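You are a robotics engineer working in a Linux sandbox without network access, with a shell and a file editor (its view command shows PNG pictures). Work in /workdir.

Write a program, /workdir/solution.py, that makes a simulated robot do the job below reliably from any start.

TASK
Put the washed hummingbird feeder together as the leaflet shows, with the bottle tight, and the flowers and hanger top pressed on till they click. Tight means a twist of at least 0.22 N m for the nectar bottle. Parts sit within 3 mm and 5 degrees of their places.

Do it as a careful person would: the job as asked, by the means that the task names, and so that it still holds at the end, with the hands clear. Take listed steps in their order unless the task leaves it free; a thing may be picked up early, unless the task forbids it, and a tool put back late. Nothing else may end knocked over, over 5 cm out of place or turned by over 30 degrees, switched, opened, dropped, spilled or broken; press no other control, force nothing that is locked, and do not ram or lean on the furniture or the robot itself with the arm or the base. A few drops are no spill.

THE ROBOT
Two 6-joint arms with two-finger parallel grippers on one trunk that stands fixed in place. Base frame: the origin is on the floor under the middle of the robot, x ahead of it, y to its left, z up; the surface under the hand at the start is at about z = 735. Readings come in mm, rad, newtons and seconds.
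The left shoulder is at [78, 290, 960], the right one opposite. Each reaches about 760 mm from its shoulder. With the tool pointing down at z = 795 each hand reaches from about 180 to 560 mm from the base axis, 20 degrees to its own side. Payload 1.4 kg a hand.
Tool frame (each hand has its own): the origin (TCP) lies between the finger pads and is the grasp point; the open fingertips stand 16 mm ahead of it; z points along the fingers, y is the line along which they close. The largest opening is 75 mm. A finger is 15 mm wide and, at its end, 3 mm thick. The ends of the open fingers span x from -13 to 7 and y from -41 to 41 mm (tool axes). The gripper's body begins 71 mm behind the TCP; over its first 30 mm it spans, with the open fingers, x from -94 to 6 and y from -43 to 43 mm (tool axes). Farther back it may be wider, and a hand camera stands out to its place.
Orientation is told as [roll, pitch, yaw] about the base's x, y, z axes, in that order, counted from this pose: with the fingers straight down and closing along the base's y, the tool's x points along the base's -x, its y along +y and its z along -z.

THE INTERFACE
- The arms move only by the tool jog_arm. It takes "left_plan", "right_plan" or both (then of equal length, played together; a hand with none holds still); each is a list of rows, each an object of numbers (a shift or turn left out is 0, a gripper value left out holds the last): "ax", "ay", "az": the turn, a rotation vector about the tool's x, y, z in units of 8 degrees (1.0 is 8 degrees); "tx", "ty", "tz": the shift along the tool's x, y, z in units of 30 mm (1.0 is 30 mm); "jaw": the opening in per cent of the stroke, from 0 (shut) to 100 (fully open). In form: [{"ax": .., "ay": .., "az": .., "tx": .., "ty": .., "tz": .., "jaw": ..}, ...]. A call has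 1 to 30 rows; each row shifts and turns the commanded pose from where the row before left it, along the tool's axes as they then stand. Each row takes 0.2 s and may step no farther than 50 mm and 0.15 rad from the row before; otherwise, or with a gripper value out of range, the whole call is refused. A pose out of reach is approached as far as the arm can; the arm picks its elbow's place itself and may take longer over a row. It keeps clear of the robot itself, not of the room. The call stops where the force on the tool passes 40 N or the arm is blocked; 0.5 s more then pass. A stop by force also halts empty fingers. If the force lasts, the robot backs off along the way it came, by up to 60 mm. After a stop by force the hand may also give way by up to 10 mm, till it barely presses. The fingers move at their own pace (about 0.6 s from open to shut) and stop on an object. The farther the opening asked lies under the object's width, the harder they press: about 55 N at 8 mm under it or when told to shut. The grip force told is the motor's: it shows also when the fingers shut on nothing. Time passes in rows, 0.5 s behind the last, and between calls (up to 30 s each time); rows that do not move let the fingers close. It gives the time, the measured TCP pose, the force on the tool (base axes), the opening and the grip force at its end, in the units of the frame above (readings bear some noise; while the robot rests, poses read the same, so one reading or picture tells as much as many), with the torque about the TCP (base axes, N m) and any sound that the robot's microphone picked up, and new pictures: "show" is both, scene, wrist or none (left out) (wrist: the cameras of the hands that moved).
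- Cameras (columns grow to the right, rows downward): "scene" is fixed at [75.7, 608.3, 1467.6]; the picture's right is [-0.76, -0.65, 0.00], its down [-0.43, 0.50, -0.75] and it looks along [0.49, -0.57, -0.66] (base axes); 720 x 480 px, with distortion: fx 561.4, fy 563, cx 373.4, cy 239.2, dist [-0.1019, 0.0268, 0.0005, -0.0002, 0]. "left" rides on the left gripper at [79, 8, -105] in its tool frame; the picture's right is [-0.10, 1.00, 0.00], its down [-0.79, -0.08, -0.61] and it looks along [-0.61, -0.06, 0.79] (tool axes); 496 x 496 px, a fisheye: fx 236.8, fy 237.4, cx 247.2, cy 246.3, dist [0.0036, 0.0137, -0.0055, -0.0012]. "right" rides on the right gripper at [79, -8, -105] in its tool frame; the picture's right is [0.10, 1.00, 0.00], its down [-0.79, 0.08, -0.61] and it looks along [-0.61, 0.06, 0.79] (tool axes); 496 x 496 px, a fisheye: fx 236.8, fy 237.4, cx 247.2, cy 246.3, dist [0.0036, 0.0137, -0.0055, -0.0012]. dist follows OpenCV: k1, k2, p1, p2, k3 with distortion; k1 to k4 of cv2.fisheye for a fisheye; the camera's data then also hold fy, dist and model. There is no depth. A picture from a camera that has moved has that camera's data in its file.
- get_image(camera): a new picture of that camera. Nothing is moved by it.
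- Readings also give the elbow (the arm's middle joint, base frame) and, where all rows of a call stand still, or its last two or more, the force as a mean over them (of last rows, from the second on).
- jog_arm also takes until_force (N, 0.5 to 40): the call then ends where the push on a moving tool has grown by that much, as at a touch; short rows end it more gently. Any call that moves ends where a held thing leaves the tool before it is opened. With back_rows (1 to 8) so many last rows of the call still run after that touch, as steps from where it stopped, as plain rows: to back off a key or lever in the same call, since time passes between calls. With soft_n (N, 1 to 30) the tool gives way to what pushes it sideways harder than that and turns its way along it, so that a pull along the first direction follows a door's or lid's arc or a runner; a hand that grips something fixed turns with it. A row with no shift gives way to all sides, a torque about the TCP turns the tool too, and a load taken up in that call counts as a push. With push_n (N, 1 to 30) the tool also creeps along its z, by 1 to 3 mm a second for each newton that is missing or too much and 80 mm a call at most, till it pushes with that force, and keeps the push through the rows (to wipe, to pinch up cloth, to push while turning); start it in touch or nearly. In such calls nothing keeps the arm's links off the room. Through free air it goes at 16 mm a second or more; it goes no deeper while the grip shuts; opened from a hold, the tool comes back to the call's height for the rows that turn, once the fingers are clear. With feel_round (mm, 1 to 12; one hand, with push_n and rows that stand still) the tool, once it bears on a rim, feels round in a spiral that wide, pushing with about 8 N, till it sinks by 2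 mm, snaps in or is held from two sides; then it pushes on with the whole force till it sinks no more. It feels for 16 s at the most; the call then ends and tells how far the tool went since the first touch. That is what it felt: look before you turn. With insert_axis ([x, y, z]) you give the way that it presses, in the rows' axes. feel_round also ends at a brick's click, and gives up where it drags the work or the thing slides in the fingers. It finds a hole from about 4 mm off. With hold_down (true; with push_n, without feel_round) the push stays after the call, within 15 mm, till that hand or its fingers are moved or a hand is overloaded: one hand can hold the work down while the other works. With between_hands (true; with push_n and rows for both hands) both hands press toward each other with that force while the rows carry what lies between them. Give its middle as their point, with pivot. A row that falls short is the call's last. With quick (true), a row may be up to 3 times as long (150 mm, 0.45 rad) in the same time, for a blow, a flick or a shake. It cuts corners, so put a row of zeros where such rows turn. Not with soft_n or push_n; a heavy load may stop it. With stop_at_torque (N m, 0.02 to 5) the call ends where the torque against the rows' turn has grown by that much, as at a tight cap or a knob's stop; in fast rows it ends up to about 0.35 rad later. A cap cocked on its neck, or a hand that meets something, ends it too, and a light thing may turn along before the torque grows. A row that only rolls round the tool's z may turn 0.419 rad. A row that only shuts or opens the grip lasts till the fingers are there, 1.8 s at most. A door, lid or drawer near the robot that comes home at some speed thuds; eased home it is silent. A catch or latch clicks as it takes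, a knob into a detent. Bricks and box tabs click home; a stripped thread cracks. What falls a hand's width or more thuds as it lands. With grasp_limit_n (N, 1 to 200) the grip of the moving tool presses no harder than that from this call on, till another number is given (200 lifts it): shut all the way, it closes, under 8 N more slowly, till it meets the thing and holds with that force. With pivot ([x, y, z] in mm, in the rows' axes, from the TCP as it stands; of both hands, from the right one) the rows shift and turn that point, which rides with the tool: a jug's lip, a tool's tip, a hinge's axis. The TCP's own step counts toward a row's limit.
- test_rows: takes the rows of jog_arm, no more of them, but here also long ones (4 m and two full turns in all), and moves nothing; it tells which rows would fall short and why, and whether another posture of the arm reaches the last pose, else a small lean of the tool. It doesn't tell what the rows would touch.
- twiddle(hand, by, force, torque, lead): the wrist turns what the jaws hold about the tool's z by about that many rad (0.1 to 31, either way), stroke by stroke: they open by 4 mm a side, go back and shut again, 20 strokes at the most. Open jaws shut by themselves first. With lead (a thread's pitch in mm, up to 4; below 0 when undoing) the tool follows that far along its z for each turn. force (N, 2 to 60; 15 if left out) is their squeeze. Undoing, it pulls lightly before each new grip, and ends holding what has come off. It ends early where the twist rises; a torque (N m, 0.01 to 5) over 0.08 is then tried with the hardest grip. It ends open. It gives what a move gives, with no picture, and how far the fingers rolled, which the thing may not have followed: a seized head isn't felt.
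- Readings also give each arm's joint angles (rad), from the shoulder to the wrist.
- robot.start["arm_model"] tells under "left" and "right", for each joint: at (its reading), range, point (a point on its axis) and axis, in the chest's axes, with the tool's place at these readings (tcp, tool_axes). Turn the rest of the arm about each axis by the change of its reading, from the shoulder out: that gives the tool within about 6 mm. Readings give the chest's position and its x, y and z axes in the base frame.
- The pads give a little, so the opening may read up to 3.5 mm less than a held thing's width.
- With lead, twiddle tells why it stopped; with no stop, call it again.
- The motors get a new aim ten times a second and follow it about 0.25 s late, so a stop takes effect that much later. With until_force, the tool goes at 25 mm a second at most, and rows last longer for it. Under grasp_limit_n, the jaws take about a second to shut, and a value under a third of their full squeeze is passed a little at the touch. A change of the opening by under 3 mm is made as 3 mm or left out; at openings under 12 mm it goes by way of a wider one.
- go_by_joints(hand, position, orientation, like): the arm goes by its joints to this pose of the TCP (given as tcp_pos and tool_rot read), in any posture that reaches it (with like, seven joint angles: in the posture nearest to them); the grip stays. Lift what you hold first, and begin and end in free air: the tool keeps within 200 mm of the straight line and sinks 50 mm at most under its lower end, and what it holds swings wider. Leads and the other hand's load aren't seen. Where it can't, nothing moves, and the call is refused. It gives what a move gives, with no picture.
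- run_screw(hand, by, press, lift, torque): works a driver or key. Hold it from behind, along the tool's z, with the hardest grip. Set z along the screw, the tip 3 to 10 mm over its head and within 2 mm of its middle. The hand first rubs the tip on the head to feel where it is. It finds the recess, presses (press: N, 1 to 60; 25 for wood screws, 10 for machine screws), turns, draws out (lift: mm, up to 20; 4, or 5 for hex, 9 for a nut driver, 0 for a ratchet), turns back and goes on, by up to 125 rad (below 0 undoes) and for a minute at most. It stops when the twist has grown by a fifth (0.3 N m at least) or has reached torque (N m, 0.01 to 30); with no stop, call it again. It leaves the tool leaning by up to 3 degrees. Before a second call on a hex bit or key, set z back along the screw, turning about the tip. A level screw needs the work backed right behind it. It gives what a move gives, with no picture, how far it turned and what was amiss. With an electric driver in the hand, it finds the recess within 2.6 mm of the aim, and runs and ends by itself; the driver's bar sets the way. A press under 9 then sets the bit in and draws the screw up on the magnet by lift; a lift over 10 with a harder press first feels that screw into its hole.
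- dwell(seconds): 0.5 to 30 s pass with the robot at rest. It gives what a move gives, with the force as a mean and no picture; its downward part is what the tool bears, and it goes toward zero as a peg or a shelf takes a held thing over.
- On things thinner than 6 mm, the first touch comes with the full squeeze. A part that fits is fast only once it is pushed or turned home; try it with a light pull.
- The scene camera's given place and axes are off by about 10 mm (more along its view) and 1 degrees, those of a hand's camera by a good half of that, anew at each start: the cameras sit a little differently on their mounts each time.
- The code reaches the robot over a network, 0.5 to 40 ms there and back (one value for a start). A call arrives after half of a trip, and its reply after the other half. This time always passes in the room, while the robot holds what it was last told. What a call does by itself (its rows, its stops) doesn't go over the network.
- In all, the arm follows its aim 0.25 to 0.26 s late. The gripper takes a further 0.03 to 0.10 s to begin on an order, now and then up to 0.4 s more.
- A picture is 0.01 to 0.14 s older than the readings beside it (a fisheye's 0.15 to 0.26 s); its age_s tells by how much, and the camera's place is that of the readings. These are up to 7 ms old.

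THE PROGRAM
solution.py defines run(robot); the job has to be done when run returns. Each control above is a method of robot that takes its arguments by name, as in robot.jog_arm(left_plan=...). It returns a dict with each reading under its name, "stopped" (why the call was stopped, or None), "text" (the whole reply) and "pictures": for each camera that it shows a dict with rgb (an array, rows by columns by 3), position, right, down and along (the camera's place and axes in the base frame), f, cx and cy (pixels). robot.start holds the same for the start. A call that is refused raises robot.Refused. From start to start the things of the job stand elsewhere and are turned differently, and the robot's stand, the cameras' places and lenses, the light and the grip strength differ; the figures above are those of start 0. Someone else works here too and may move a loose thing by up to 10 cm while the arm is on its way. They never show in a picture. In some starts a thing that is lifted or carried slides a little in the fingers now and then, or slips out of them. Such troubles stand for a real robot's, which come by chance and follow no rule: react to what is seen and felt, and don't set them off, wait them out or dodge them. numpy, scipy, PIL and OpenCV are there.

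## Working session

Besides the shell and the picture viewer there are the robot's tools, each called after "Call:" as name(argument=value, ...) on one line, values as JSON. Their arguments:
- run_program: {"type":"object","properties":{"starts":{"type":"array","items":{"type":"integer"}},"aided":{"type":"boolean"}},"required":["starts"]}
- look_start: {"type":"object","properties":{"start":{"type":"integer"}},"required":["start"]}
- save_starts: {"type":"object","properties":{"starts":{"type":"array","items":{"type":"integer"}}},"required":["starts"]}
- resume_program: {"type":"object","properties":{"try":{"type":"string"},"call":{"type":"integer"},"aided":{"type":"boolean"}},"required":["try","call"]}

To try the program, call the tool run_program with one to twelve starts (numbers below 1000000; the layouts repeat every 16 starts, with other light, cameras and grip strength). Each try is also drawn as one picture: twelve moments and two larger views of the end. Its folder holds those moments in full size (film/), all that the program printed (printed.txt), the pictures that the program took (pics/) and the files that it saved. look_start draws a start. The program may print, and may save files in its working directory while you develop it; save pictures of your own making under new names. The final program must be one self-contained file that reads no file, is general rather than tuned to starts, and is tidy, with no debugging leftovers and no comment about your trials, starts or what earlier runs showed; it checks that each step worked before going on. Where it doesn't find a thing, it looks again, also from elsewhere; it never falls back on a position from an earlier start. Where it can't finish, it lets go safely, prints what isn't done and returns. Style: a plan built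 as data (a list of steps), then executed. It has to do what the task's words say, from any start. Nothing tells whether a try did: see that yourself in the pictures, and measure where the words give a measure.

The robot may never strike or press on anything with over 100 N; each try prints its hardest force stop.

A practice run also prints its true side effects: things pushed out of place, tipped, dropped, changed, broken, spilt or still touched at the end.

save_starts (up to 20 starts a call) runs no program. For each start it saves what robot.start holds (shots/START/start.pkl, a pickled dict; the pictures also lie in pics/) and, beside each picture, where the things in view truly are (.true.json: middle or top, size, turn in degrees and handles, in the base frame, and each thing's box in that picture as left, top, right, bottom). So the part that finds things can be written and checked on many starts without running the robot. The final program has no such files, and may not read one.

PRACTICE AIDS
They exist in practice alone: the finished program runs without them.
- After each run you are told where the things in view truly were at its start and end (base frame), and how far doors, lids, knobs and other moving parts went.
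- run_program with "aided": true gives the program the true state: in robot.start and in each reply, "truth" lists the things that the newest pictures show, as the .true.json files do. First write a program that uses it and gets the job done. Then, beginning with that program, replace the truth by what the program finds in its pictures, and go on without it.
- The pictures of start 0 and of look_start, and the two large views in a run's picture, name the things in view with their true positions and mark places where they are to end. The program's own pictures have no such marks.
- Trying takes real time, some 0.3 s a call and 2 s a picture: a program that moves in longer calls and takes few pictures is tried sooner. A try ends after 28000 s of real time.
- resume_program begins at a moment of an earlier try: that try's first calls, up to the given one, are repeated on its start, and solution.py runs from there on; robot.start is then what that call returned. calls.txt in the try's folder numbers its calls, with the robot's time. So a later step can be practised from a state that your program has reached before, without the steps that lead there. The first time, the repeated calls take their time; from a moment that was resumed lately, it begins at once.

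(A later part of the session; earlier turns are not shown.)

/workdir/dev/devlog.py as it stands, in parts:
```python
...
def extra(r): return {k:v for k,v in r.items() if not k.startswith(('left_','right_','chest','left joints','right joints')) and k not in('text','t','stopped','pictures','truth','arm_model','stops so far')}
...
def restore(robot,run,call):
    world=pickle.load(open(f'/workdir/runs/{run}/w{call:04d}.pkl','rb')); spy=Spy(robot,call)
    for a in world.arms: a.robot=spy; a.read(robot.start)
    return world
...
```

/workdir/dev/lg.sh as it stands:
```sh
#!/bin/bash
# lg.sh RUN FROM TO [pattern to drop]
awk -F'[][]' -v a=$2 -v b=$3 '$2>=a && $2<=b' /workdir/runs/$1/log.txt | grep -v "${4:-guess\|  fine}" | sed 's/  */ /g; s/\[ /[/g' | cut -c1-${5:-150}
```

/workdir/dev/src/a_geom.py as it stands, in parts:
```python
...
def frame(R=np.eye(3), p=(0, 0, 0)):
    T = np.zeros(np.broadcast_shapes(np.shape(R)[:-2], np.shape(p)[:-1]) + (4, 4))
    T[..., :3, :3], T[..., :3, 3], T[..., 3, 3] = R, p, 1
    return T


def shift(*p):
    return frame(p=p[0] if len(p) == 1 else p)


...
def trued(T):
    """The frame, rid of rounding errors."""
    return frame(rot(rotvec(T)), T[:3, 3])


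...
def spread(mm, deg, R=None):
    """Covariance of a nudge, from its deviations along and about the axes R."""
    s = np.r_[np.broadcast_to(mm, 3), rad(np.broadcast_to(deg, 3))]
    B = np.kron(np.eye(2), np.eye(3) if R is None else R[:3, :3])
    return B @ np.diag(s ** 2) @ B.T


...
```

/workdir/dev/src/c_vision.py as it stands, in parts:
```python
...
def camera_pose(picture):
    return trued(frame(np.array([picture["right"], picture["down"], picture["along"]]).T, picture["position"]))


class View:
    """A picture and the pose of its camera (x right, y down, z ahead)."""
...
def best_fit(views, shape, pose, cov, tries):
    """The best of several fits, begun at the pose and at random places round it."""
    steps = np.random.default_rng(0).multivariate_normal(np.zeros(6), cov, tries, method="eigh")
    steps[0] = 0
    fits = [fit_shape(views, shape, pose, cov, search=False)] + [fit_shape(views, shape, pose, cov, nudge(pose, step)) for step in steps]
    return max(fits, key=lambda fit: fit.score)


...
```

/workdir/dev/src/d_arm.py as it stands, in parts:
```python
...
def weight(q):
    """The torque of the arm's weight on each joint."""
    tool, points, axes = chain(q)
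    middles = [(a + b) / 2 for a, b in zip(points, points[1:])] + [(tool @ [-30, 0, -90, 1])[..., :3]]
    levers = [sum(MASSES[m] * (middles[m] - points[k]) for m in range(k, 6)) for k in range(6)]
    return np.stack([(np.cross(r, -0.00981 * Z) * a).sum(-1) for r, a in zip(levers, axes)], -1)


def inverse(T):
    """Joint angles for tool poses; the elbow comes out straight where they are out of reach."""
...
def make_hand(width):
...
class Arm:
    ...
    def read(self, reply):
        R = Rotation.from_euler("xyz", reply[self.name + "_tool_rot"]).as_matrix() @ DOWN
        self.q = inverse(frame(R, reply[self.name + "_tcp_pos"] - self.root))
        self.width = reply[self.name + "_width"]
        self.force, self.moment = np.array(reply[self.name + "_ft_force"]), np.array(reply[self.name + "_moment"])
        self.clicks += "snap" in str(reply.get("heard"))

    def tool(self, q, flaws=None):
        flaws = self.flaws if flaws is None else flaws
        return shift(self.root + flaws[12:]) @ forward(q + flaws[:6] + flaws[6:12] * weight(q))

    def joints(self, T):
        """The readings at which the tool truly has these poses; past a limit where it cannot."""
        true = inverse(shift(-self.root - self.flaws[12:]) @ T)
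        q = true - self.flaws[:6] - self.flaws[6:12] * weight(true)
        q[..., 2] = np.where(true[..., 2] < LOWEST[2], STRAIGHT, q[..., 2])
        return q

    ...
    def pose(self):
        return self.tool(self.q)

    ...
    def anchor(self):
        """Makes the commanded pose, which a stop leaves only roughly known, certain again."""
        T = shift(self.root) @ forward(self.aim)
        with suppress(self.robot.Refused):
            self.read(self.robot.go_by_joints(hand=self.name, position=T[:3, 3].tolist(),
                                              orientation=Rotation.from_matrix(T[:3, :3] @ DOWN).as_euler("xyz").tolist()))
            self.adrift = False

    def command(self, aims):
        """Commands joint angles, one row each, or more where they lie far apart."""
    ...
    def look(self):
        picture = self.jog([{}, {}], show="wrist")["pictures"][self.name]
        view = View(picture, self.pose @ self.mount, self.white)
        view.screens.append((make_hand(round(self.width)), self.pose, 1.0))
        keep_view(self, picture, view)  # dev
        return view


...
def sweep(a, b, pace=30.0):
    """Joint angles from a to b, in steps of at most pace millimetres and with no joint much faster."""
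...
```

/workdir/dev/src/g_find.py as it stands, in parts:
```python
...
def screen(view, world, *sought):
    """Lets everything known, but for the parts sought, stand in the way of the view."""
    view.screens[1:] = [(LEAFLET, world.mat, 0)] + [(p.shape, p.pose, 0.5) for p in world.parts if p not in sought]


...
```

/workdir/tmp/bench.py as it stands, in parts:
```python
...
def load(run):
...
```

```bash
cd /workdir; export OMP_NUM_THREADS=1 OPENBLAS_NUM_THREADS=1; cat > tmp/c1.py <<'E'
import sys,pickle,glob,numpy as np
sys.path[:0]=['dev/src','dev']
from k_job import *
S['quiet']=True
run,wcall,name,a,b=sys.argv[1],int(sys.argv[2]),sys.argv[3],int(sys.argv[4]),int(sys.argv[5])
w=pickle.load(open(f'runs/{run}/w{wcall:04d}.pkl','rb'))
arm=[x for x in w.arms if x.name==name][0]
dish=w.dish.pose
for f in sorted(glob.glob(f'runs/{run}/p*.pkl')):
    c=int(f[-8:-4])
    if not a<=c<=b: continue
    d=pickle.load(open(f,'rb'))
    if d['arm']!=name: continue
    pic=d['picture']; cam=camera_pose(pic)
    if c==a or 'm0' not in globals():
        pass
    # readings from the camera's given pose
    st=pickle.load(open(f'shots/{int(run.split("start")[1])%16}/start.pkl','rb')) if 0 else None
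    m0=globals().get('m0')
    if m0 is None:
        s=-1 if name=='right' else 1
        R=np.array([[ -0.10*s,1,0],[-0.79,-0.08*s,-0.61],[-0.61,-0.06*s,0.79]]).T
        m0=trued(frame(R,(79,8*s,-105)))
    q=inverse(shift(-arm.root)@cam@inv(m0))
    view=View(pic,arm.tool(q)@arm.mount,d['white']); view.screens.append((make_hand(75),arm.tool(q),1.0))
    screen(view,w,w.dish)
    fit=best_fit([view],SHAPES['dish'],dish,spread(8,2),10)
    true=dish@inv(fit.pose)@view.pose@inv(arm.mount)
    dq=np.degrees(arm.joints(true)-q)
    print(c,round(fit.score,2),gap(dish,fit.pose)[:3].round(1),'dq',dq.round(2).tolist(),'q',q.round(2).tolist(),'w',weight(q)[1:4].round(2).tolist())
E
python tmp/c1.py 043_start2 224 right 136 224
```

```text
136 0.7 [-0.5 -0.7  1.1] dq [-0.07, 0.44, -0.51, 0.21, -0.19, -0.21] q [0.66, 0.4, 1.71, 0.54, 0.11, 0.08] w [8.81, 5.49, 0.62]
138 0.61 [-0.1 -1.7  0.9] dq [0.43, -0.02, -0.03, -0.17, 0.34, 0.19] q [-0.05, 0.36, 2.03, 0.39, -0.39, 0.72] w [7.72, 4.71, 0.44]
140 0.65 [0.1 0.5 0.1] dq [-0.02, -0.08, 0.12, -0.09, 0.05, -0.05] q [0.27, 0.25, 2.54, -0.41, -0.32, 1.88] w [5.97, 3.86, 1.02]
142 0.7 [ 1.4 -1.4  2. ] dq [-0.06, 0.08, 0.47, -0.7, -0.4, -0.03] q [0.76, 0.06, 2.34, 0.15, 0.55, 1.87] w [5.58, 5.09, 0.85]
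145 0.64 [-0.5 -0.3  1.3] dq [0.13, 0.64, -0.03, -0.73, 0.36, -0.34] q [1.04, 0.46, 2.4, -0.3, 0.71, -1.45] w [7.03, 3.22, 0.7]
147 0.59 [ 0.4 -0.7 -0.8] dq [0.58, -0.31, 0.03, 0.16, 0.66, 0.06] q [0.51, 0.01, 2.87, -0.51, -0.3, -1.9] w [3.58, 3.51, 1.06]
149 0.74 [1.  0.5 2.6] dq [0.18, -2.22, 5.03, -3.09, 0.25, 0.01] q [0.82, 1.12, 0.53, 1.29, 0.11, -1.5] w [12.98, 5.32, 0.29]
151 0.74 [8.4 2.4 3.7] dq [0.3, -5.3, 11.03, -5.68, 0.32, -0.03] q [0.4, 1.14, 0.49, 1.37, -0.18, 1.42] w [12.94, 5.21, 0.19]
154 0.66 [-0.5  1.2  1.6] dq [-0.05, 0.32, -0.2, 0.11, 0.14, -0.15] q [0.8, 0.51, 1.78, 0.44, 0.01, -0.15] w [9.17, 5.03, 0.51]
156 0.62 [-0.4 -0.4  0.6] dq [0.67, -0.02, -0.21, 0.09, 0.91, 0.32] q [0.39, 0.11, 2.32, 0.28, -0.38, -1.57] w [5.74, 4.78, 0.63]
158 0.61 [ 0.5 -0.4 -0.3] dq [0.2, 0.0, 0.13, -0.23, 0.19, -0.06] q [0.77, 0.1, 2.76, -0.5, 0.29, -1.87] w [4.41, 3.55, 1.03]
161 0.63 [ 1.4 -1.2  0.9] dq [0.07, 0.21, -0.19, 0.17, -0.1, -0.16] q [0.14, -0.15, 2.63, 0.11, -0.24, 1.52] w [3.47, 4.76, 0.76]
163 0.74 [-0.5  0.2 -0.1] dq [0.03, -0.1, 0.04, -0.08, 0.14, -0.1] q [0.17, 0.72, 1.92, -0.15, -0.48, 1.87] w [9.9, 4.29, 0.86]
165 0.76 [-1.1 -0.1  0.6] dq [0.15, 0.24, -0.41, 0.16, 0.23, 0.26] q [0.36, 0.62, 1.5, 1.14, 0.01, 1.78] w [9.6, 4.69, -0.16]
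167 0.75 [-10.2  -2.8  -8. ] dq [-0.12, -2.86, 3.81, -3.3, 0.01, 0.02] q [0.38, 1.12, 0.5, 1.3, -0.13, 1.06] w [12.93, 5.27, 0.27]
169 0.72 [-0.7 -0.9  1.4] dq [0.21, -0.02, 0.46, -0.73, 0.36, 0.22] q [0.72, 1.01, 0.91, 1.3, 0.0, -1.86] w [12.17, 4.96, -0.1]
172 0.72 [ 0.8 -1.8  1. ] dq [0.22, 0.3, -0.3, 0.09, 0.0, -0.08] q [0.6, 0.5, 1.61, 0.51, 0.05, 0.4] w [9.62, 5.52, 0.66]
174 0.79 [-0.1 -0.7  2.8] dq [0.11, -0.22, 1.31, -1.61, 0.11, -0.12] q [1.1, 0.62, 1.58, 0.62, 0.34, -1.84] w [10.14, 5.19, 0.48]
176 0.77 [-0.1 -2.4  1.3] dq [0.5, 0.12, 0.29, -0.64, 0.53, 0.3] q [0.79, 0.9, 0.96, 1.37, 0.02, -1.86] w [11.65, 4.99, -0.1]
179 0.74 [7.6 1.4 3.5] dq [0.25, -6.82, 14.05, -7.71, -0.02, -0.1] q [0.48, 1.12, 0.47, 1.29, -0.01, 1.66] w [13.02, 5.37, 0.39]
181 0.61 [ 0.8 -1.3  0.6] dq [0.27, -0.01, -0.09, 0.1, 0.18, -0.0] q [-0.04, 0.29, 2.3, 0.03, -0.6, 1.24] w [6.69, 4.22, 0.63]
183 0.66 [-1.7  0.8  0.7] dq [0.15, 0.16, -0.12, -0.13, 0.44, -0.0] q [0.36, 0.07, 2.35, 0.07, -0.61, -1.68] w [5.65, 5.05, 0.88]
185 0.68 [-0.1  0.   0.8] dq [0.14, 0.42, 0.01, -0.39, 0.29, -0.31] q [1.04, 0.33, 2.53, -0.38, 0.5, -1.48] w [6.14, 3.4, 0.85]
188 0.6 [ 2.6 -1.2  0.1] dq [0.07, -0.57, 0.02, 0.75, -0.25, 0.07] q [0.49, -0.05, 2.89, -0.48, 0.07, 1.86] w [3.28, 3.72, 1.07]
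191 0.69 [-1.8  0.3  1. ] dq [-0.02, 0.34, -0.33, -0.06, 0.18, -0.11] q [0.57, 0.58, 1.6, 0.46, 0.0, -0.13] w [10.07, 5.39, 0.63]
193 0.75 [-0.2 -1.8  2.8] dq [0.16, 0.07, 0.58, -0.87, 0.1, -0.06] q [0.97, 0.96, 0.89, 0.99, 0.43, -1.6] w [12.47, 5.51, 0.41]
195 0.73 [11.   2.5  4. ] dq [0.27, -7.31, 15.01, -7.81, 0.41, 0.02] q [0.29, 1.21, 0.46, 1.35, -0.18, 0.51] w [13.11, 5.13, 0.08]
197 0.71 [-1.9  1.2  0.7] dq [0.36, 0.29, -0.28, -0.07, 0.69, 0.28] q [0.54, -0.1, 2.31, 0.63, -0.33, -1.8] w [4.3, 5.18, 0.47]
199 0.65 [-0.3  0.2 -0.2] dq [0.15, -0.01, 0.03, -0.08, 0.26, -0.11] q [0.58, 0.05, 2.78, -0.59, -0.21, -1.87] w [4.32, 3.87, 1.19]
201 0.77 [ 0.1 -0.8  1.8] dq [0.07, 0.46, -0.29, 0.04, -0.01, -0.36] q [1.13, 0.33, 2.26, -0.06, 0.71, -1.58] w [7.1, 4.38, 0.75]
204 0.69 [ 2.4 -3.   1.7] dq [0.1, 0.1, 0.59, -1.03, -0.54, -0.2] q [0.78, 0.21, 2.38, -0.19, 0.63, 1.82] w [6.4, 4.61, 0.99]
206 0.7 [ 1.8 -1.3  0.1] dq [0.07, 0.08, -0.58, 0.92, -0.17, -0.26] q [0.11, 0.05, 2.52, -0.07, -0.42, 1.9] w [5.0, 4.57, 0.87]
209 0.73 [-0.9 -0.2  1.3] dq [-0.0, 0.37, -0.32, 0.02, 0.03, -0.18] q [0.72, 0.5, 1.69, 0.4, 0.04, -0.19] w [9.49, 5.42, 0.69]
211 0.73 [-0.4 -1.   0.3] dq [0.37, 0.09, -0.2, 0.12, 0.48, -0.22] q [0.46, 0.35, 2.1, -0.04, -0.59, -1.67] w [7.98, 5.03, 0.97]
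213 0.62 [ 0.4 -0.5  1. ] dq [0.33, 0.41, 0.22, -0.69, 0.36, 0.05] q [0.83, -0.04, 2.74, -0.22, 0.3, -1.79] w [3.79, 4.14, 0.9]
215 0.75 [-0.5 -0.6  2.7] dq [0.13, 0.71, 0.08, -0.88, 0.31, -0.23] q [1.18, 0.6, 1.97, 0.06, 0.55, -1.82] w [9.18, 4.41, 0.7]
218 0.63 [ 2.2 -0.6  0.3] dq [0.37, -0.62, -0.23, 1.19, 0.24, 0.31] q [0.43, -0.07, 2.81, -0.3, -0.08, 1.83] w [3.44, 4.01, 0.97]
220 0.72 [ 1.  -1.6 -0.1] dq [0.23, 0.05, -0.19, 0.2, 0.02, -0.04] q [0.0, 0.56, 1.89, 0.08, -0.74, 1.64] w [9.36, 4.85, 0.75]
222 0.76 [-1.2 -0.6  0.4] dq [-0.06, 0.35, -0.49, 0.08, -0.09, -0.08] q [0.45, 0.74, 1.26, 1.27, 0.06, 1.79] w [10.55, 4.84, -0.17]
224 0.74 [2.5 3.2 2.7] dq [0.02, -2.53, 5.54, -2.92, 0.23, 0.01] q [0.64, 1.1, 0.51, 1.38, -0.04, -0.19] w [12.7, 5.13, 0.14]
```

```bash
cd /workdir; sed -n 192,197p runs/043_start2/calls.txt | cut -c1-200; cat > solution.py <<'E'
import sys; sys.path[:0]=['/workdir/dev/src','/workdir/dev']
from k_job import *
import devlog
def run(robot):
    w=devlog.restore(robot,'043_start2',188); arm=w.arms[1]
    print(robot.start['right_tcp_pos'],robot.start['right_joint angles'],arm.q.round(3).tolist(),robot.start['t'])
    for k in range(4):
        r=robot.jog_arm(right_plan=[{},{}],show='wrist'); arm.read(r)
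        view=View(r['pictures']['right'],arm.pose@arm.mount,arm.white); view.screens.append((make_hand(75),arm.pose,1.0)); screen(view,w,w.dish)
        fit=best_fit([view],SHAPES['dish'],w.dish.pose,spread(8,2),10)
        print(r['t'],r['right_tcp_pos'],r['right_joint angles'],arm.q.round(3).tolist(),r['right_ft_force'],gap(w.dish.pose,fit.pose)[:3],fit.score,devlog.extra(r))
E
```

```text
192 500.2 s jog_arm
193 501.1 s jog_arm
194 507.8 s jog_arm
195 508.7 s jog_arm
196 515.0 s jog_arm
197 515.9 s jog_arm
```

Call:
resume_program(try="043_start2", call=194)

```text
start 2: the program ran to its end; ended at 513 s after 4 calls; force stops 0; side effects: none; picture: runs/044_start2/film.png
truly, at the start (base frame, mm): nectar dish middle [637.0, 108.0, 773.0], turned 89.0 degrees; feeder cover middle [640.0, 285.0, 758.0], turned -90.0 degrees; perch middle [509.0, 328.0, 754.0], turned 166.0 degrees; perch middle [592.0, 416.0, 747.0], turned 11.0 degrees; perch middle [481.0, 162.0, 754.0], turned 80.0 degrees; perch middle [431.0, 381.0, 754.0], turned 89.0 degrees; perch middle [389.0, 315.0, 747.0], turned -90.0 degrees; perch middle [377.0, 227.0, 742.0], turned -160.0 degrees; feeding flower middle [500.0, -82.0, 755.0], turned -121.0 degrees; feeding flower middle [394.0, -201.0, 744.0], turned -140.0 degrees; feeding flower middle [536.0, -302.0, 755.0], turned 20.0 degrees; feeding flower middle [433.0, -352.0, 743.0], turned -143.0 degrees; feeding flower middle [548.0, -221.0, 755.0], turned -18.0 degrees; feeding flower middle [418.0, -303.0, 755.0], turned -1.0 degrees; nectar bottle middle [631.0, -115.0, 774.0], turned 108.0 degrees; hanger top middle [634.0, -330.0, 766.0], turned -168.0 degrees
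truly, at the end (base frame, mm): nectar dish middle [475.0, 1.0, 773.0], turned 90.0 degrees; feeder cover middle [640.0, 285.0, 758.0], turned -90.0 degrees; perch middle [509.0, 328.0, 754.0], turned 166.0 degrees; perch middle [592.0, 416.0, 747.0], turned 11.0 degrees; perch middle [481.0, 162.0, 754.0], turned 80.0 degrees; perch middle [431.0, 381.0, 754.0], turned 89.0 degrees; perch middle [389.0, 315.0, 747.0], turned -90.0 degrees; perch middle [377.0, 227.0, 742.0], turned -160.0 degrees; feeding flower middle [472.0, -242.0, 755.0], turned -127.0 degrees; feeding flower middle [394.0, -201.0, 744.0], turned -140.0 degrees; feeding flower middle [536.0, -302.0, 755.0], turned 20.0 degrees; feeding flower middle [433.0, -352.0, 743.0], turned -143.0 degrees; feeding flower middle [548.0, -221.0, 755.0], turned -18.0 degrees; feeding flower middle [418.0, -303.0, 755.0], turned -1.0 degrees; nectar bottle middle [631.0, -115.0, 774.0], turned 110.0 degrees; hanger top middle [634.0, -330.0, 766.0], turned -168.0 degrees
[532.4, -108.4, 851.0] [0.284, 1.222, 0.0, 0.44, 1.361, 1.391, 0.513] [0.285, 1.224, 0.437, 1.362, -0.18, 0.512] 507.8
508.7 [531.2, -108.9, 848.3] [0.284, 1.222, 0.0, 0.452, 1.356, 1.391, 0.511] [0.285, 1.22, 0.455, 1.354, -0.179, 0.512] [2.4, 0.5, -0.4] [11.9  5.2  3.6] 0.7199288765212514 {}
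510.3 [531.1, -108.9, 848.3] [0.284, 1.222, 0.0, 0.452, 1.356, 1.391, 0.511] [0.286, 1.219, 0.458, 1.352, -0.179, 0.512] [1.9, 1.4, -0.2] [11.9  5.2  3.6] 0.7209072961668701 {}
511.8 [531.1, -108.9, 848.3] [0.284, 1.222, 0.0, 0.452, 1.356, 1.391, 0.511] [0.286, 1.219, 0.458, 1.352, -0.179, 0.512] [3.0, 0.3, -0.7] [12.   5.3  3.6] 0.7169365067587239 {}
513.3 [531.0, -108.9, 848.3] [0.284, 1.222, 0.0, 0.454, 1.356, 1.391, 0.511] [0.286, 1.217, 0.461, 1.351, -0.179, 0.513] [2.6, 1.4, 0.3] [11.9  5.3  3.6] 0.7200816770895202 {}
```

```bash
cd /workdir; cat > solution.py <<'E'
import sys; sys.path[:0]=['/workdir/dev/src','/workdir/dev']
from k_job import *
import devlog
def run(robot):
    w=devlog.restore(robot,'043_start2',188); arm=w.arms[1]
    w.dish.pose=pickle_dish()
    arm.aim=arm.q; arm.anchor()
    q0=arm.q.copy()
    def see(tag):
        view=arm.look(); screen(view,w,w.dish)
        fit=best_fit([view],SHAPES['dish'],w.dish.pose,spread(8,2),10)
        g=gap(w.dish.pose,fit.pose)
        print(tag,arm.q.round(2).tolist(),'lead',(arm.aim-arm.q).round(3).tolist(),arm.force,g[:3],np.degrees(g[3:]),round(fit.score,2))
    see('start')
    for pace in (8,30):
      for b in ((0.5,0.6,0.7,0.8,1.0,0.8,0.7,0.6,0.5,0.42,0.36,0.5) if pace==8 else (1.2,0.5,1.2,0.42,1.2,0.65)):
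        d=b-q0[2]; q=q0+np.array([0,-d*0.55,d,-d*0.45,0,0])
        try: arm.command(sweep(arm.aim,q,pace))
        except Mishap as m: print(m); arm.anchor()
        see(f'{pace} {b}')
def pickle_dish():
    import pickle
    return pickle.load(open('/workdir/runs/043_start2/w0224.pkl','rb')).dish.pose
E
```

```text
(no output)
```

Call:
resume_program(try="043_start2", call=194)

```text
start 2: the program ran to its end; ended at 569 s after 40 calls; force stops 0; side effects: none; picture: runs/045_start2/film.png
truly, at the start (base frame, mm): nectar dish middle [637.0, 108.0, 773.0], turned 89.0 degrees; feeder cover middle [640.0, 285.0, 758.0], turned -90.0 degrees; perch middle [509.0, 328.0, 754.0], turned 166.0 degrees; perch middle [592.0, 416.0, 747.0], turned 11.0 degrees; perch middle [481.0, 162.0, 754.0], turned 80.0 degrees; perch middle [431.0, 381.0, 754.0], turned 89.0 degrees; perch middle [389.0, 315.0, 747.0], turned -90.0 degrees; perch middle [377.0, 227.0, 742.0], turned -160.0 degrees; feeding flower middle [500.0, -82.0, 755.0], turned -121.0 degrees; feeding flower middle [394.0, -201.0, 744.0], turned -140.0 degrees; feeding flower middle [536.0, -302.0, 755.0], turned 20.0 degrees; feeding flower middle [433.0, -352.0, 743.0], turned -143.0 degrees; feeding flower middle [548.0, -221.0, 755.0], turned -18.0 degrees; feeding flower middle [418.0, -303.0, 755.0], turned -1.0 degrees; nectar bottle middle [631.0, -115.0, 774.0], turned 108.0 degrees; hanger top middle [634.0, -330.0, 766.0], turned -168.0 degrees
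truly, at the end (base frame, mm): nectar dish middle [475.0, 1.0, 773.0], turned 90.0 degrees; feeder cover middle [640.0, 285.0, 758.0], turned -90.0 degrees; perch middle [509.0, 328.0, 754.0], turned 166.0 degrees; perch middle [592.0, 416.0, 747.0], turned 11.0 degrees; perch middle [481.0, 162.0, 754.0], turned 80.0 degrees; perch middle [431.0, 381.0, 754.0], turned 89.0 degrees; perch middle [389.0, 315.0, 747.0], turned -90.0 degrees; perch middle [377.0, 227.0, 742.0], turned -160.0 degrees; feeding flower middle [472.0, -242.0, 755.0], turned -127.0 degrees; feeding flower middle [394.0, -201.0, 744.0], turned -140.0 degrees; feeding flower middle [536.0, -302.0, 755.0], turned 20.0 degrees; feeding flower middle [433.0, -352.0, 743.0], turned -143.0 degrees; feeding flower middle [548.0, -221.0, 755.0], turned -18.0 degrees; feeding flower middle [418.0, -303.0, 755.0], turned -1.0 degrees; nectar bottle middle [631.0, -115.0, 774.0], turned 110.0 degrees; hanger top middle [634.0, -330.0, 766.0], turned -168.0 degrees
017, 0.009, -0.004, 0.002, 0.002] [0.5 0.  0. ] [2.8 0.8 1.6] [0.4 0.1 0. ] 0.72
8 0.8 [0.29, 1.04, 0.8, 1.21, -0.18, 0.51] lead [0.0, -0.005, -0.004, 0.001, 0.002, 0.001] [ 0.6 -0.4 -0.3] [1.  0.3 1.2] [ 0.4  0.1 -0. ] 0.72
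8 1.0 [0.29, 0.94, 0.99, 1.13, -0.18, 0.51] lead [-0.001, -0.016, 0.011, -0.004, 0.003, 0.0] [ 0.9  0.5 -0.2] [-0.4  1.   0.9] [ 0.4 -0.   0. ] 0.72
8 0.8 [0.29, 1.04, 0.8, 1.22, -0.18, 0.51] lead [0.0, 0.001, 0.004, -0.004, 0.002, 0.001] [-0.4 -0.1 -0.6] [1.1 0.4 1. ] [0.4 0.2 0.1] 0.73
8 0.7 [0.29, 1.09, 0.7, 1.26, -0.18, 0.51] lead [-0.001, 0.003, 0.003, -0.005, 0.002, 0.0] [-0.5 -0.6  0.2] [2.  1.3 1.1] [0.3 0.1 0.1] 0.71
8 0.6 [0.29, 1.15, 0.58, 1.32, -0.18, 0.51] lead [-0.001, -0.005, 0.018, -0.015, 0.002, 0.0] [-0.9 -0.9  0.9] [5.1 2.  2.1] [0.3 0.1 0.1] 0.72
8 0.5 [0.29, 1.21, 0.49, 1.36, -0.18, 0.51] lead [-0.0, -0.006, 0.014, -0.013, 0.001, -0.0] [1.4 0.3 0.9] [8.8 2.8 2.9] [0.4 0.1 0.1] 0.73
8 0.42 [0.29, 1.28, 0.39, 1.41, -0.18, 0.51] lead [-0.001, -0.034, 0.031, -0.023, 0.001, 0.0] [ 1.3  0.1 -0.5] [15.3  4.8  4.5] [0.3 0.  0.1] 0.71
8 0.36 [0.29, 1.29, 0.38, 1.41, -0.18, 0.51] lead [-0.001, -0.007, -0.023, 0.003, 0.001, -0.001] [ 0.   0.5 -0.5] [21.7  6.7  5.5] [ 0.4 -0.   0. ] 0.71
8 0.5 [0.29, 1.18, 0.53, 1.34, -0.18, 0.51] lead [-0.0, 0.025, -0.03, 0.012, 0.002, 0.001] [-3.1 -0.7 -0.4] [21.3  6.6 11. ] [ 0.8 -1.5  0.1] 0.73
the right arm stopped (stopped in row 7 (right hand): the arm was blocked; the commanded pose is now the measured one)
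30 1.2 [0.29, 0.82, 1.26, 1.01, -0.18, 0.51] lead [0.001, -0.0, -0.018, 0.001, -0.0, -0.0] [-1.1 -0.7 -0.4] [-1.1  1.3  0.7] [0.4 0.1 0.1] 0.68
30 0.5 [0.29, 1.21, 0.48, 1.36, -0.18, 0.51] lead [-0.001, -0.006, 0.02, -0.008, 0.0, -0.0] [2.1 0.7 0.1] [-25.1  -7.2 -14.2] [-1.   4.9  0.1] 0.72
30 1.2 [0.29, 0.82, 1.23, 1.02, -0.18, 0.51] lead [-0.0, -0.001, -0.031, 0.011, -0.0, 0.001] [-2.4 -0.3 -1.5] [10.3 12.2 19.4] [ 2.9 -2.7  1.5] 0.17
30 0.42 [0.29, 1.27, 0.43, 1.38, -0.18, 0.51] lead [-0.002, -0.021, -0.008, -0.0, 0.0, -0.0] [ 3.3  1.7 -0.2] [-30.4  -8.4 -23.2] [-1.5  6.5  0.2] 0.72
the right arm stopped (stopped in row 8 (right hand): the arm was blocked; the commanded pose is now the measured one)
30 1.2 [0.29, 0.81, 1.26, 1.0, -0.18, 0.51] lead [-0.0, 0.003, -0.028, 0.007, 0.001, -0.002] [-1.3 -1.1  0.2] [3.9 2.4 4.3] [ 0.7 -0.7  0.1] 0.71
30 0.65 [0.29, 1.11, 0.65, 1.28, -0.18, 0.51] lead [0.001, 0.014, 0.001, -0.004, 0.0, -0.0] [1.6 0.4 0.6] [2.5 0.7 1.3] [0.3 0.1 0.1] 0.74
```

```bash
cd /workdir; for r in runs/043_*; do echo -n "$r "; grep -h " flaws right" $r/log.txt | tail -1 | sed 's/  */ /g' | cut -c1-170; done; dev/lg.sh 043_start47 700 800 "guess\|fine\|touch" 170 | head -90
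```

```text
runs/043_start2 [224] flaws right 8 3.55 [0.9 1. 0.9 0.5 0.4 0.3] [-0.4 -0.3 -0.5 -4. -1.1 -2.1] [-20.3 -16.7 2.4] [0.6 2.4 0. 0. 0. 0.3]
runs/043_start35 [177] flaws right 8 2.68 [0.6 0.7 1.1 1.1 0.7 0.7] [-0.4 -0.5 0.5 1.8 -0.5 3.2] [ 25. -15.3 0.4] [ 0.6 -0.5 0. 0. 0. -0.2]
runs/043_start36 [277] flaws right 8 3.40 [1.1 1.1 1. 0.8 1.1 0.7] [ 1.9 -0.6 0.5 1.9 0.3 -3.5] [ 33.2 -22.5 -0. ] [ 0.6 -0.5 0. 0. 0. -0.1]
runs/043_start37 [171] flaws right 8 2.48 [0.6 0.5 0.7 0.5 1. 0.5] [ 0.5 -0.8 0.9 -1.8 0. 1.1] [-1.1 -9.4 3.4] [0.4 1.6 0. 0. 0. 0. ]
runs/043_start38 [123] flaws right 8 2.66 [0.8 1. 0.7 0.9 0.6 0.5] [-0.4 -0.7 0.1 -1.9 -0. 0.1] [19.7 21.8 0.8] [0.3 2. 0. 0. 0. 0.1]
runs/043_start39 [125] flaws right 8 2.31 [0.8 0.7 0.9 0.7 0.8 0.5] [-0.9 -0.4 0.3 2.6 -0.8 2.7] [-25.3 -1.8 0.5] [ 1. -0.7 0. 0. 0. -0. ]
runs/043_start40 [146] flaws right 8 3.02 [0.7 0.9 1. 0.8 1. 0.6] [-5.1 -0.3 0.4 1.6 -3.8 -0.3] [-18.4 31. 1.3] [-0.5 1.7 0. 0. 0. -0. ]
runs/043_start41 [95] flaws right 8 2.15 [0.8 0.9 0.6 0.7 0.5 0.5] [ 0.5 -0.8 0.3 1. 2.5 1. ] [-36.3 -0.6 -0.4] [-0.1 -0.4 0. 0. 0. 0.1]
runs/043_start42 [185] flaws right 8 2.16 [0.6 0.7 0.9 0.8 0.8 0.4] [-0.1 -0.8 0.6 0.6 0.6 -3.2] [ 3.8 2.3 -0.2] [-0.7 3. 0. 0. 0. 0.1]
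runs/043_start45 [172] flaws right 8 2.78 [0.6 0.9 0.7 0.5 0.6 0.7] [-1.4 -0.3 0.6 1.7 -1. -0.5] [-23.2 15.7 1.7] [-1.6 3. 0. 0. 0. 0.1]
runs/043_start46 [153] flaws right 8 2.41 [0.8 0.9 0.8 0.8 0.9 0.6] [ 1.3 -0.7 0.4 0.2 0.8 -0.3] [24.6 -9.1 1.2] [-1.8 1.8 0. 0. 0. -0. ]
runs/043_start47 [134] flaws right 8 2.31 [0.6 1. 0.8 0.7 0.9 0.5] [-0.4 -0.5 0.1 -1.3 0.1 2.2] [ 8.3 -1.8 1.7] [0.3 0.1 0. 0. 0. 0. ]
[700] dragged [15. -45. -12.3 0.2 1.9 -0.5] [-4.2 0.4 0.1]
[704] seen flower [760.8 -243.5 752.8] 179.25 0.33 was -inf
[704] ==== STEP click the six flowers onto the cover t 1420.70 cpu 311 wall 1880
[704] drag flower [761.9 -240.5 751.4] right 8.25 [15. -75. 0.] 55.00 [-0.3 -0.7 -0.6] [0.15, 1.3, 0.88, 0.01, 0.05, -0.79] []
[707] seen flower [761.1 -241.1 739.8] 1.11 0.52 was -inf
[707] seen bottle [778.7 -96.3 764.9] 77.65 -0.39 was 0.04
[707] found [-5.6 -1.6 -8.5] [4.1 2.2 -2.9]
[712] follow flower 0.32 0.41 57 [0.3 -0.2 0.6 0.3 -0.1 -1.5]
[722] bearing [1.9 -0.2 -0.3 -0. -0.6 0. ]
[724] dragged [8.2 -15.8 -2.2 -0.4 0.2 -0.3] [-0.9 -0.9 1.3]
[725] dragged [10.2 -43.1 -14.6 0.1 1.4 -0. ] [3.6 0.1 -0.8]
[729] seen flower [769.6 -233.8 739.6] 10.23 0.25 was -inf
[729] ==== STEP click the six flowers onto the cover t 1451.00 cpu 316 wall 1909
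[729] drag flower [759.9 -242.9 743.9] right 9.74 [15. -75. 0.] 50.00 [0. -0.9 -0.4] [0.08, 1.28, 0.9, 0.13, -0.27, -1.24] []
[732] seen flower [760.7 -239.4 740.4] 0.29 0.57 was -inf
[732] found [3.3 4.4 -3.1] [2.5 3.3 -2.8]
[735] follow flower 0.52 0.52 138 [-1.3 1.4 0.5 0.2 0.9 -0.1]
[745] bearing [1.4 0.8 -1.2 0.1 -0.7 0.1]
[747] dragged [12.1 -14.4 -1.7 -0.1 1.1 -0. ] [-2.9 -0.3 0.7]
[748] dragged [8.5 -44.1 -12. 0.1 1.7 -0.1] [2.4 -0.7 1. ]
[752] seen flower [761.5 -238. 741.1] 0.24 0.41 was -inf
[752] MISHAP the flower did not come along
[752] ==== STEP click the six flowers onto the cover t 1479.00 cpu 322 wall 1936
[754] drag flower [759.2 -242.5 743.3] right 8.82 [15. -75. 0.] 52.50 [-0.4 -0.7 -0.6] [0.15, 1.33, 0.82, 0.08, 0.05, -0.79] []
[757] seen flower [761. -235.9 740.5] 0.43 0.48 was -inf
[757] found [-2.3 4.2 -0.1] [4.2 2.5 -2.6]
[761] follow flower 0.42 0.42 59 [-0.1 0.2 -0. 0.4 0.3 3. ]
[771] bearing [0.8 1.4 -0.7 -0.1 -0. 0.1]
[773] dragged [13. -10.9 -0.9 0.1 0.2 -0. ] [-2.3 -0.6 1.2]
[774] dragged [8.9 -46.5 -14.8 0.1 2.1 -0.2] [2.9 0.4 1.8]
[778] seen flower [765.8 -251.6 744.5] 65.41 0.37 was -inf
[778] by edges flower 0.28 83 [1.4 -0.8 8.3 -19. -0.6 -2.1]
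[778] MISHAP the flower is gone from its place
[778] ==== STEP click the six flowers onto the cover t 1510.70 cpu 327 wall 1961
[778] drag flower [758.1 -257.7 748.2] right 8.42 [15. -75. 0.] 60.00 [-0. -0.8 -0.6] [0.04, 1.22, 1.1, -0.19, -0.33, -1.02] []
[781] seen flower [765.5 -252.2 743.8] 65.71 0.49 was -inf
[781] found [4.5 2.3 -2.3] [3.1 3.2 -2.2]
[785] follow flower 0.40 0.42 142 [-1.6 1.7 0.4 0.6 -0.7 0.9]
[795] bearing [0.5 1.3 -7.5 -0. -0.3 0.1]
[797] dragged [15.8 -12.9 0.9 -0. -0.4 -0.4] [-4.3 0.7 1.7]
[798] dragged [13. -45.5 -4.8 0. 1. 0. ] [-2.1 0.8 1. ]
[799] dragged [14.5 -55.6 -4.4 -0.2 0. -0.2] [-4. 0.9 1.6]
[800] dragged [15.3 -64.3 -5.4 0.3 0. 0.2] [-5.5 -0.1 0.1]
```

```bash
cd /workdir; dev/lg.sh 043_start47 264 290 "guess\|fine\|touch" 150; echo ...; dev/lg.sh 043_start47 584 612 "guess\|fine\|touch" 150; echo ...;  dev/lg.sh 043_start47 680 700 "guess\|fine\|touch" 150; echo ...; dev/lg.sh 043_start47 800 905 "guess\|fine\|touch" 150
```

```text
[264] press [1. -0.6 3.7] [419.9 -47.3 772.3]
[268] feeder 0.52 767 [-0.4 -0.1 1.1 -0. 0.1 0.1]
[268] follow perch 0.70 0.69 144 [-0.4 -0.3 0.3 0.4 -1.8 0.9]
[268] seated ('perch', 5) [-0.4 -0.3 0.3 0.4 -1.8 0.9]
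[268] ==== STEP put the six perches on their pegs t 589.50 cpu 145 wall 934
[270] leg flower [375.2 286.2 755. ] 53.72 left 0.52 None [494. 270. 768.6] 34.68 20.00
[273] seen flower [376.9 304.3 744.8] 79.46 0.02 was -inf
[273] seen flower [394.2 287. 744.2] 84.92 0.14 was 0.02
[273] seen bottle [690.5 200.1 817.3] 64.39 -0.55 was 0.04
[273] found [20.7 -4. -8. 24.2 19.6 1.1]
[273] MISHAP the flower lies otherwise than it seemed to
[273] ==== STEP put the six perches on their pegs t 600.20 cpu 155 wall 968
[273] leg flower [393. 286.1 752.1] 84.92 left 1.37 None [500.1 270. 772.8] 14.94 20.00
[276] by edges flower 0.41 100 [-8.2 -3.5 -11.6 -26.1 12.3 -4.5]
[276] MISHAP the flower is gone from its place
[276] ==== STEP put the six perches on their pegs t 615.20 cpu 156 wall 977
[276] leg perch [385.7 290.9 740.4] 2.57 left 5.71 None [294.5 -70.4 757.7] 6.29 5.00
[279] seen perch [382.7 293. 744.2] 0.77 0.32 was -inf
[279] found [-3.1 1.3 2.5 1.1 -1.7 -0.6]
[279] raw [-0.3 0.6 1.3]
[283] follow perch 0.66 0.67 179 [0.7 -0.6 0.5 0.5 -0.3 -0.3]
[283] at [0.7 -0.4 1. 0.7 -0.5 -0.2]
[284] width 15.00 15.90
[286] follow perch 0.68 0.68 109 [-0.2 -0.8 0.3 -0.3 0.7 0.1]
[288] follow perch 0.59 0.61 106 [0. -0. 0. 0.2 0.1 -0.1]
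...
[584] feeder 0.53 1689 [-0.2 -0. 0.7 -0.2 0.1 -0.3]
[584] follow flower 0.67 0.68 112 [0.2 -0.1 0. -1.4 -0.4 2. ]
[584] seated ('flower', 3) [0.2 -0.1 0. -1.4 -0.4 0. ]
[584] ==== STEP click the six flowers onto the cover t 1180.90 cpu 249 wall 1591
[584] leg flower [363.3 318.8 744.9] 13.46 left 0.63 0 [488.2 40.3 799.9] 13.46 0.54
[588] by edges flower 0.05 120 [10.8 1.9 4.8 -1.1 2.1 3. ]
[588] MISHAP the flower is gone from its place
[588] ==== STEP click the six flowers onto the cover t 1193.40 cpu 252 wall 1602
[588] leg flower [579.7 -378. 743.3] 179.47 right 7.17 None [333.3 -252.3 758.9] 50.14 40.00
[592] seen flower [576.5 -376.5 742.5] 179.76 0.49 was -inf
[592] found [-5.6 1.1 -0. -0.6 -0. -0. ]
[592] raw [2.4 -0.1 -0.8]
[600] follow flower 0.35 0.35 116 [-0.2 -1.8 -0.5 -0.3 -1.7 -2. ]
[600] at [0.5 -1.2 0.7 -0.2 -1.8 -0.1]
[601] t=1215.9 right n=3 {} p=[565.2 -376.3 755.8] F=[0.9, -0.6, 0.2] M=[0.01, 0.01, 0.01] w=0.0 stop=stopped in row 3 (right hand): the held thing le
[601] MISHAP the right arm stopped (stopped in row 3 (right hand): the held thing left the tool; the commanded pose is now the measured one)
[601] ==== STEP click the six flowers onto the cover t 1215.90 cpu 257 wall 1627
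[602] t=1217.3 right n=3 {} p=[565.6 -376. 756. ] F=[-0.3, 0.4, 0.0] M=[0.01, -0.01, 0.0] w=14.1 stop=None {'heard': 'thud, thud'}
[603] leg flower [575.4 -378.2 742.4] 178.08 right 7.30 None [333.3 -252.3 758.9] 51.86 40.00
[607] by edges flower 0.06 106 [2.7 10.8 19.9 5.3 -0.4 -12.1]
[607] MISHAP the flower is gone from its place
[607] ==== STEP click the six flowers onto the cover t 1225.70 cpu 260 wall 1642
[610] seen flower [750.5 -247.6 745.1] 0.59 0.10 was -inf
...
[683] seen flower [762.4 -243.5 740.6] 0.15 0.63 was -inf
[683] found [3.8 -1.3 1.1] [2.2 2.9 -2.6]
[687] follow flower 0.59 0.59 136 [-0. -0. -0.1 0.2 0.5 -0.3]
[697] bearing [2.1 -1.4 -1.8 0.1 -0.6 -0.1]
[699] dragged [12.4 -13.9 -3. -0. 0.8 0.1] [-3.4 0. 1.2]
[700] dragged [15. -45. -12.3 0.2 1.9 -0.5] [-4.2 0.4 0.1]
...
[800] dragged [15.3 -64.3 -5.4 0.3 0. 0.2] [-5.5 -0.1 0.1]
[801] dragged [14.6 -75.8 -4.8 -0.2 -0.2 -0. ] [0.6 0.4 -0.1]
[805] seen flower [774.7 -271.4 740.4] 179.24 0.47 was -inf
[805] by edges flower 0.15 130 [-3.6 5. 12.8 5.5 -4. -4.4]
[805] MISHAP the flower is gone from its place
[805] ==== STEP click the six flowers onto the cover t 1542.00 cpu 332 wall 1984
[805] drag flower [769.3 -280.4 743.4] right 9.28 [-25. -70. 0.] 52.50 [-0.3 -0.8 -0.6] [0.06, 1.35, 0.77, 0.11, -0.12, -0.92] []
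[808] seen flower [775. -269.5 739.5] 179.26 0.60 was -inf
[808] found [0.1 6.7 -0.1] [5.6 4.2 -3.8]
[811] follow flower 0.53 0.52 149 [-0.3 1. 0.8 0.3 0.5 0.9]
[821] bearing [2.7 -0.1 -3.5 -0. -0.4 0. ]
[823] dragged [6.1 -13.8 0.2 0.5 -0.4 0.3] [2.3 0.5 0.2]
[824] dragged [4.7 -35.4 -0.9 0.2 -0. 0. ] [-2.5 0.3 0.7]
[825] dragged [4.7 -44.7 -0.5 -0.3 -0.1 -0.2] [-1. 0. 1.2]
[826] dragged [-2.5 -59.3 -0.7 0.2 -0.7 0.3] [1. -0.1 0.6]
[827] dragged [-24.6 -72. 0.6 -0.2 -0.5 -0.3] [2.6 0.6 -0.1]
[831] seen flower [752.1 -339.4 740.7] 179.69 0.59 was -inf
[831] ==== STEP click the six flowers onto the cover t 1572.80 cpu 337 wall 2006
[831] drag flower [747.6 -342.5 743.4] right 7.50 [-65. -25. 0.] 50.00 [-0.3 0.8 -0.5] [-0.08, 1.26, 0.94, 0.08, 0.11, 0.85] []
[834] seen flower [753.2 -340.5 740.7] 179.03 0.39 was -inf
[834] found [1.1 5.1 0.2] [4. -2.6 -2.7]
[839] follow flower 0.33 0.33 39 [0.8 1.4 -0.4 0. -0.8 2.9]
[849] bearing [2.5 0.7 -4.1 -0. -0.5 0.1]
[851] dragged [-12.4 -2.7 1. 0. -0.6 -0.1] [4.4 -0.1 1. ]
[852] dragged [-43.4 -18.3 1. 0.2 -0.5 -0.1] [1.8 0.2 1.4]
[853] dragged [-64.8 -25.7 1.6 0. 0.1 -0.1] [3.5 -0.2 0.3]
[857] seen flower [691.3 -362.8 742.3] 179.04 0.54 was -inf
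[857] ==== STEP click the six flowers onto the cover t 1604.60 cpu 343 wall 2033
[857] leg flower [689.5 -361.6 743.4] 179.04 right 7.05 None [326.7 -227.7 758.9] 50.26 40.00
[860] seen flower [691.8 -360.6 741.3] 179.52 0.54 was -inf
[860] found [-4.3 0.7 -0.1 0.8 -0.3 0. ]
[860] raw [5.6 -0.5 -2. ]
[870] follow flower 0.45 0.45 116 [-0.3 -1.6 -0.7 -0. -0.9 3.2]
[870] at [-0.8 -1.3 -0.6 -0.1 -0.8 0. ]
[871] t=1627.3 right n=3 {} p=[681.6 -360.3 757.4] F=[-0.2, 0.3, 0.3] M=[0.02, -0.02, -0.01] w=0.0 stop=stopped in row 3 (right hand): the held thing 
[871] MISHAP the right arm stopped (stopped in row 3 (right hand): the held thing left the tool; the commanded pose is now the measured one)
[871] ==== STEP click the six flowers onto the cover t 1627.30 cpu 348 wall 2047
[873] leg flower [690.1 -361.8 741.6] 178.64 right 7.57 None [326.7 -227.7 758.9] 51.36 40.00
[877] seen flower [707.9 -361.7 741.6] 179.64 0.40 was -inf
[877] by edges flower 0.23 141 [-1.9 0.1 4.5 4.5 -4.3 3.9]
[877] MISHAP the flower is gone from its place
[877] ==== STEP click the six flowers onto the cover t 1635.60 cpu 353 wall 2057
[877] leg flower [705. -361.5 742.4] 179.64 right 7.54 None [333.3 -252.3 758.9] 50.26 40.00
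[880] seen flower [709.6 -362.1 741.3] 179.29 0.53 was -inf
[880] found [-1.7 -0.8 0.9 0.5 -0.4 0. ]
[880] raw [6.2 0. -2.1]
[888] follow flower 0.47 0.47 117 [-0.2 2.1 -1.1 -0.5 -2. 0.2]
[888] at [-1.3 2. -1.5 -0.5 -1.7 -0. ]
[893] follow flower 0.47 0.49 80 [-0. 1.3 -0.1 -0.5 5.5 0.2]
[893] at [0.2 -0. 0.5 -0.2 5.8 -0. ]
[894] width 15.40 18.00
[896] follow flower 0.40 0.50 54 [0.4 0.6 3.4 -0.6 -0.7 -16.5]
[898] follow flower 0.46 0.52 79 [-1. 4.2 0.2 0.2 1.8 -0.2]
[905] seen flower [329.7 -243.5 746.5] 66.32 0.40 was -inf
[905] ==== STEP click the six flowers onto the cover t 1677.10 cpu 361 wall 2090
[905] leg flower [329.7 -243.5 746.5] 66.32 right 1.66 1 [524.4 13.4 798.2] 41.32 24.51
```

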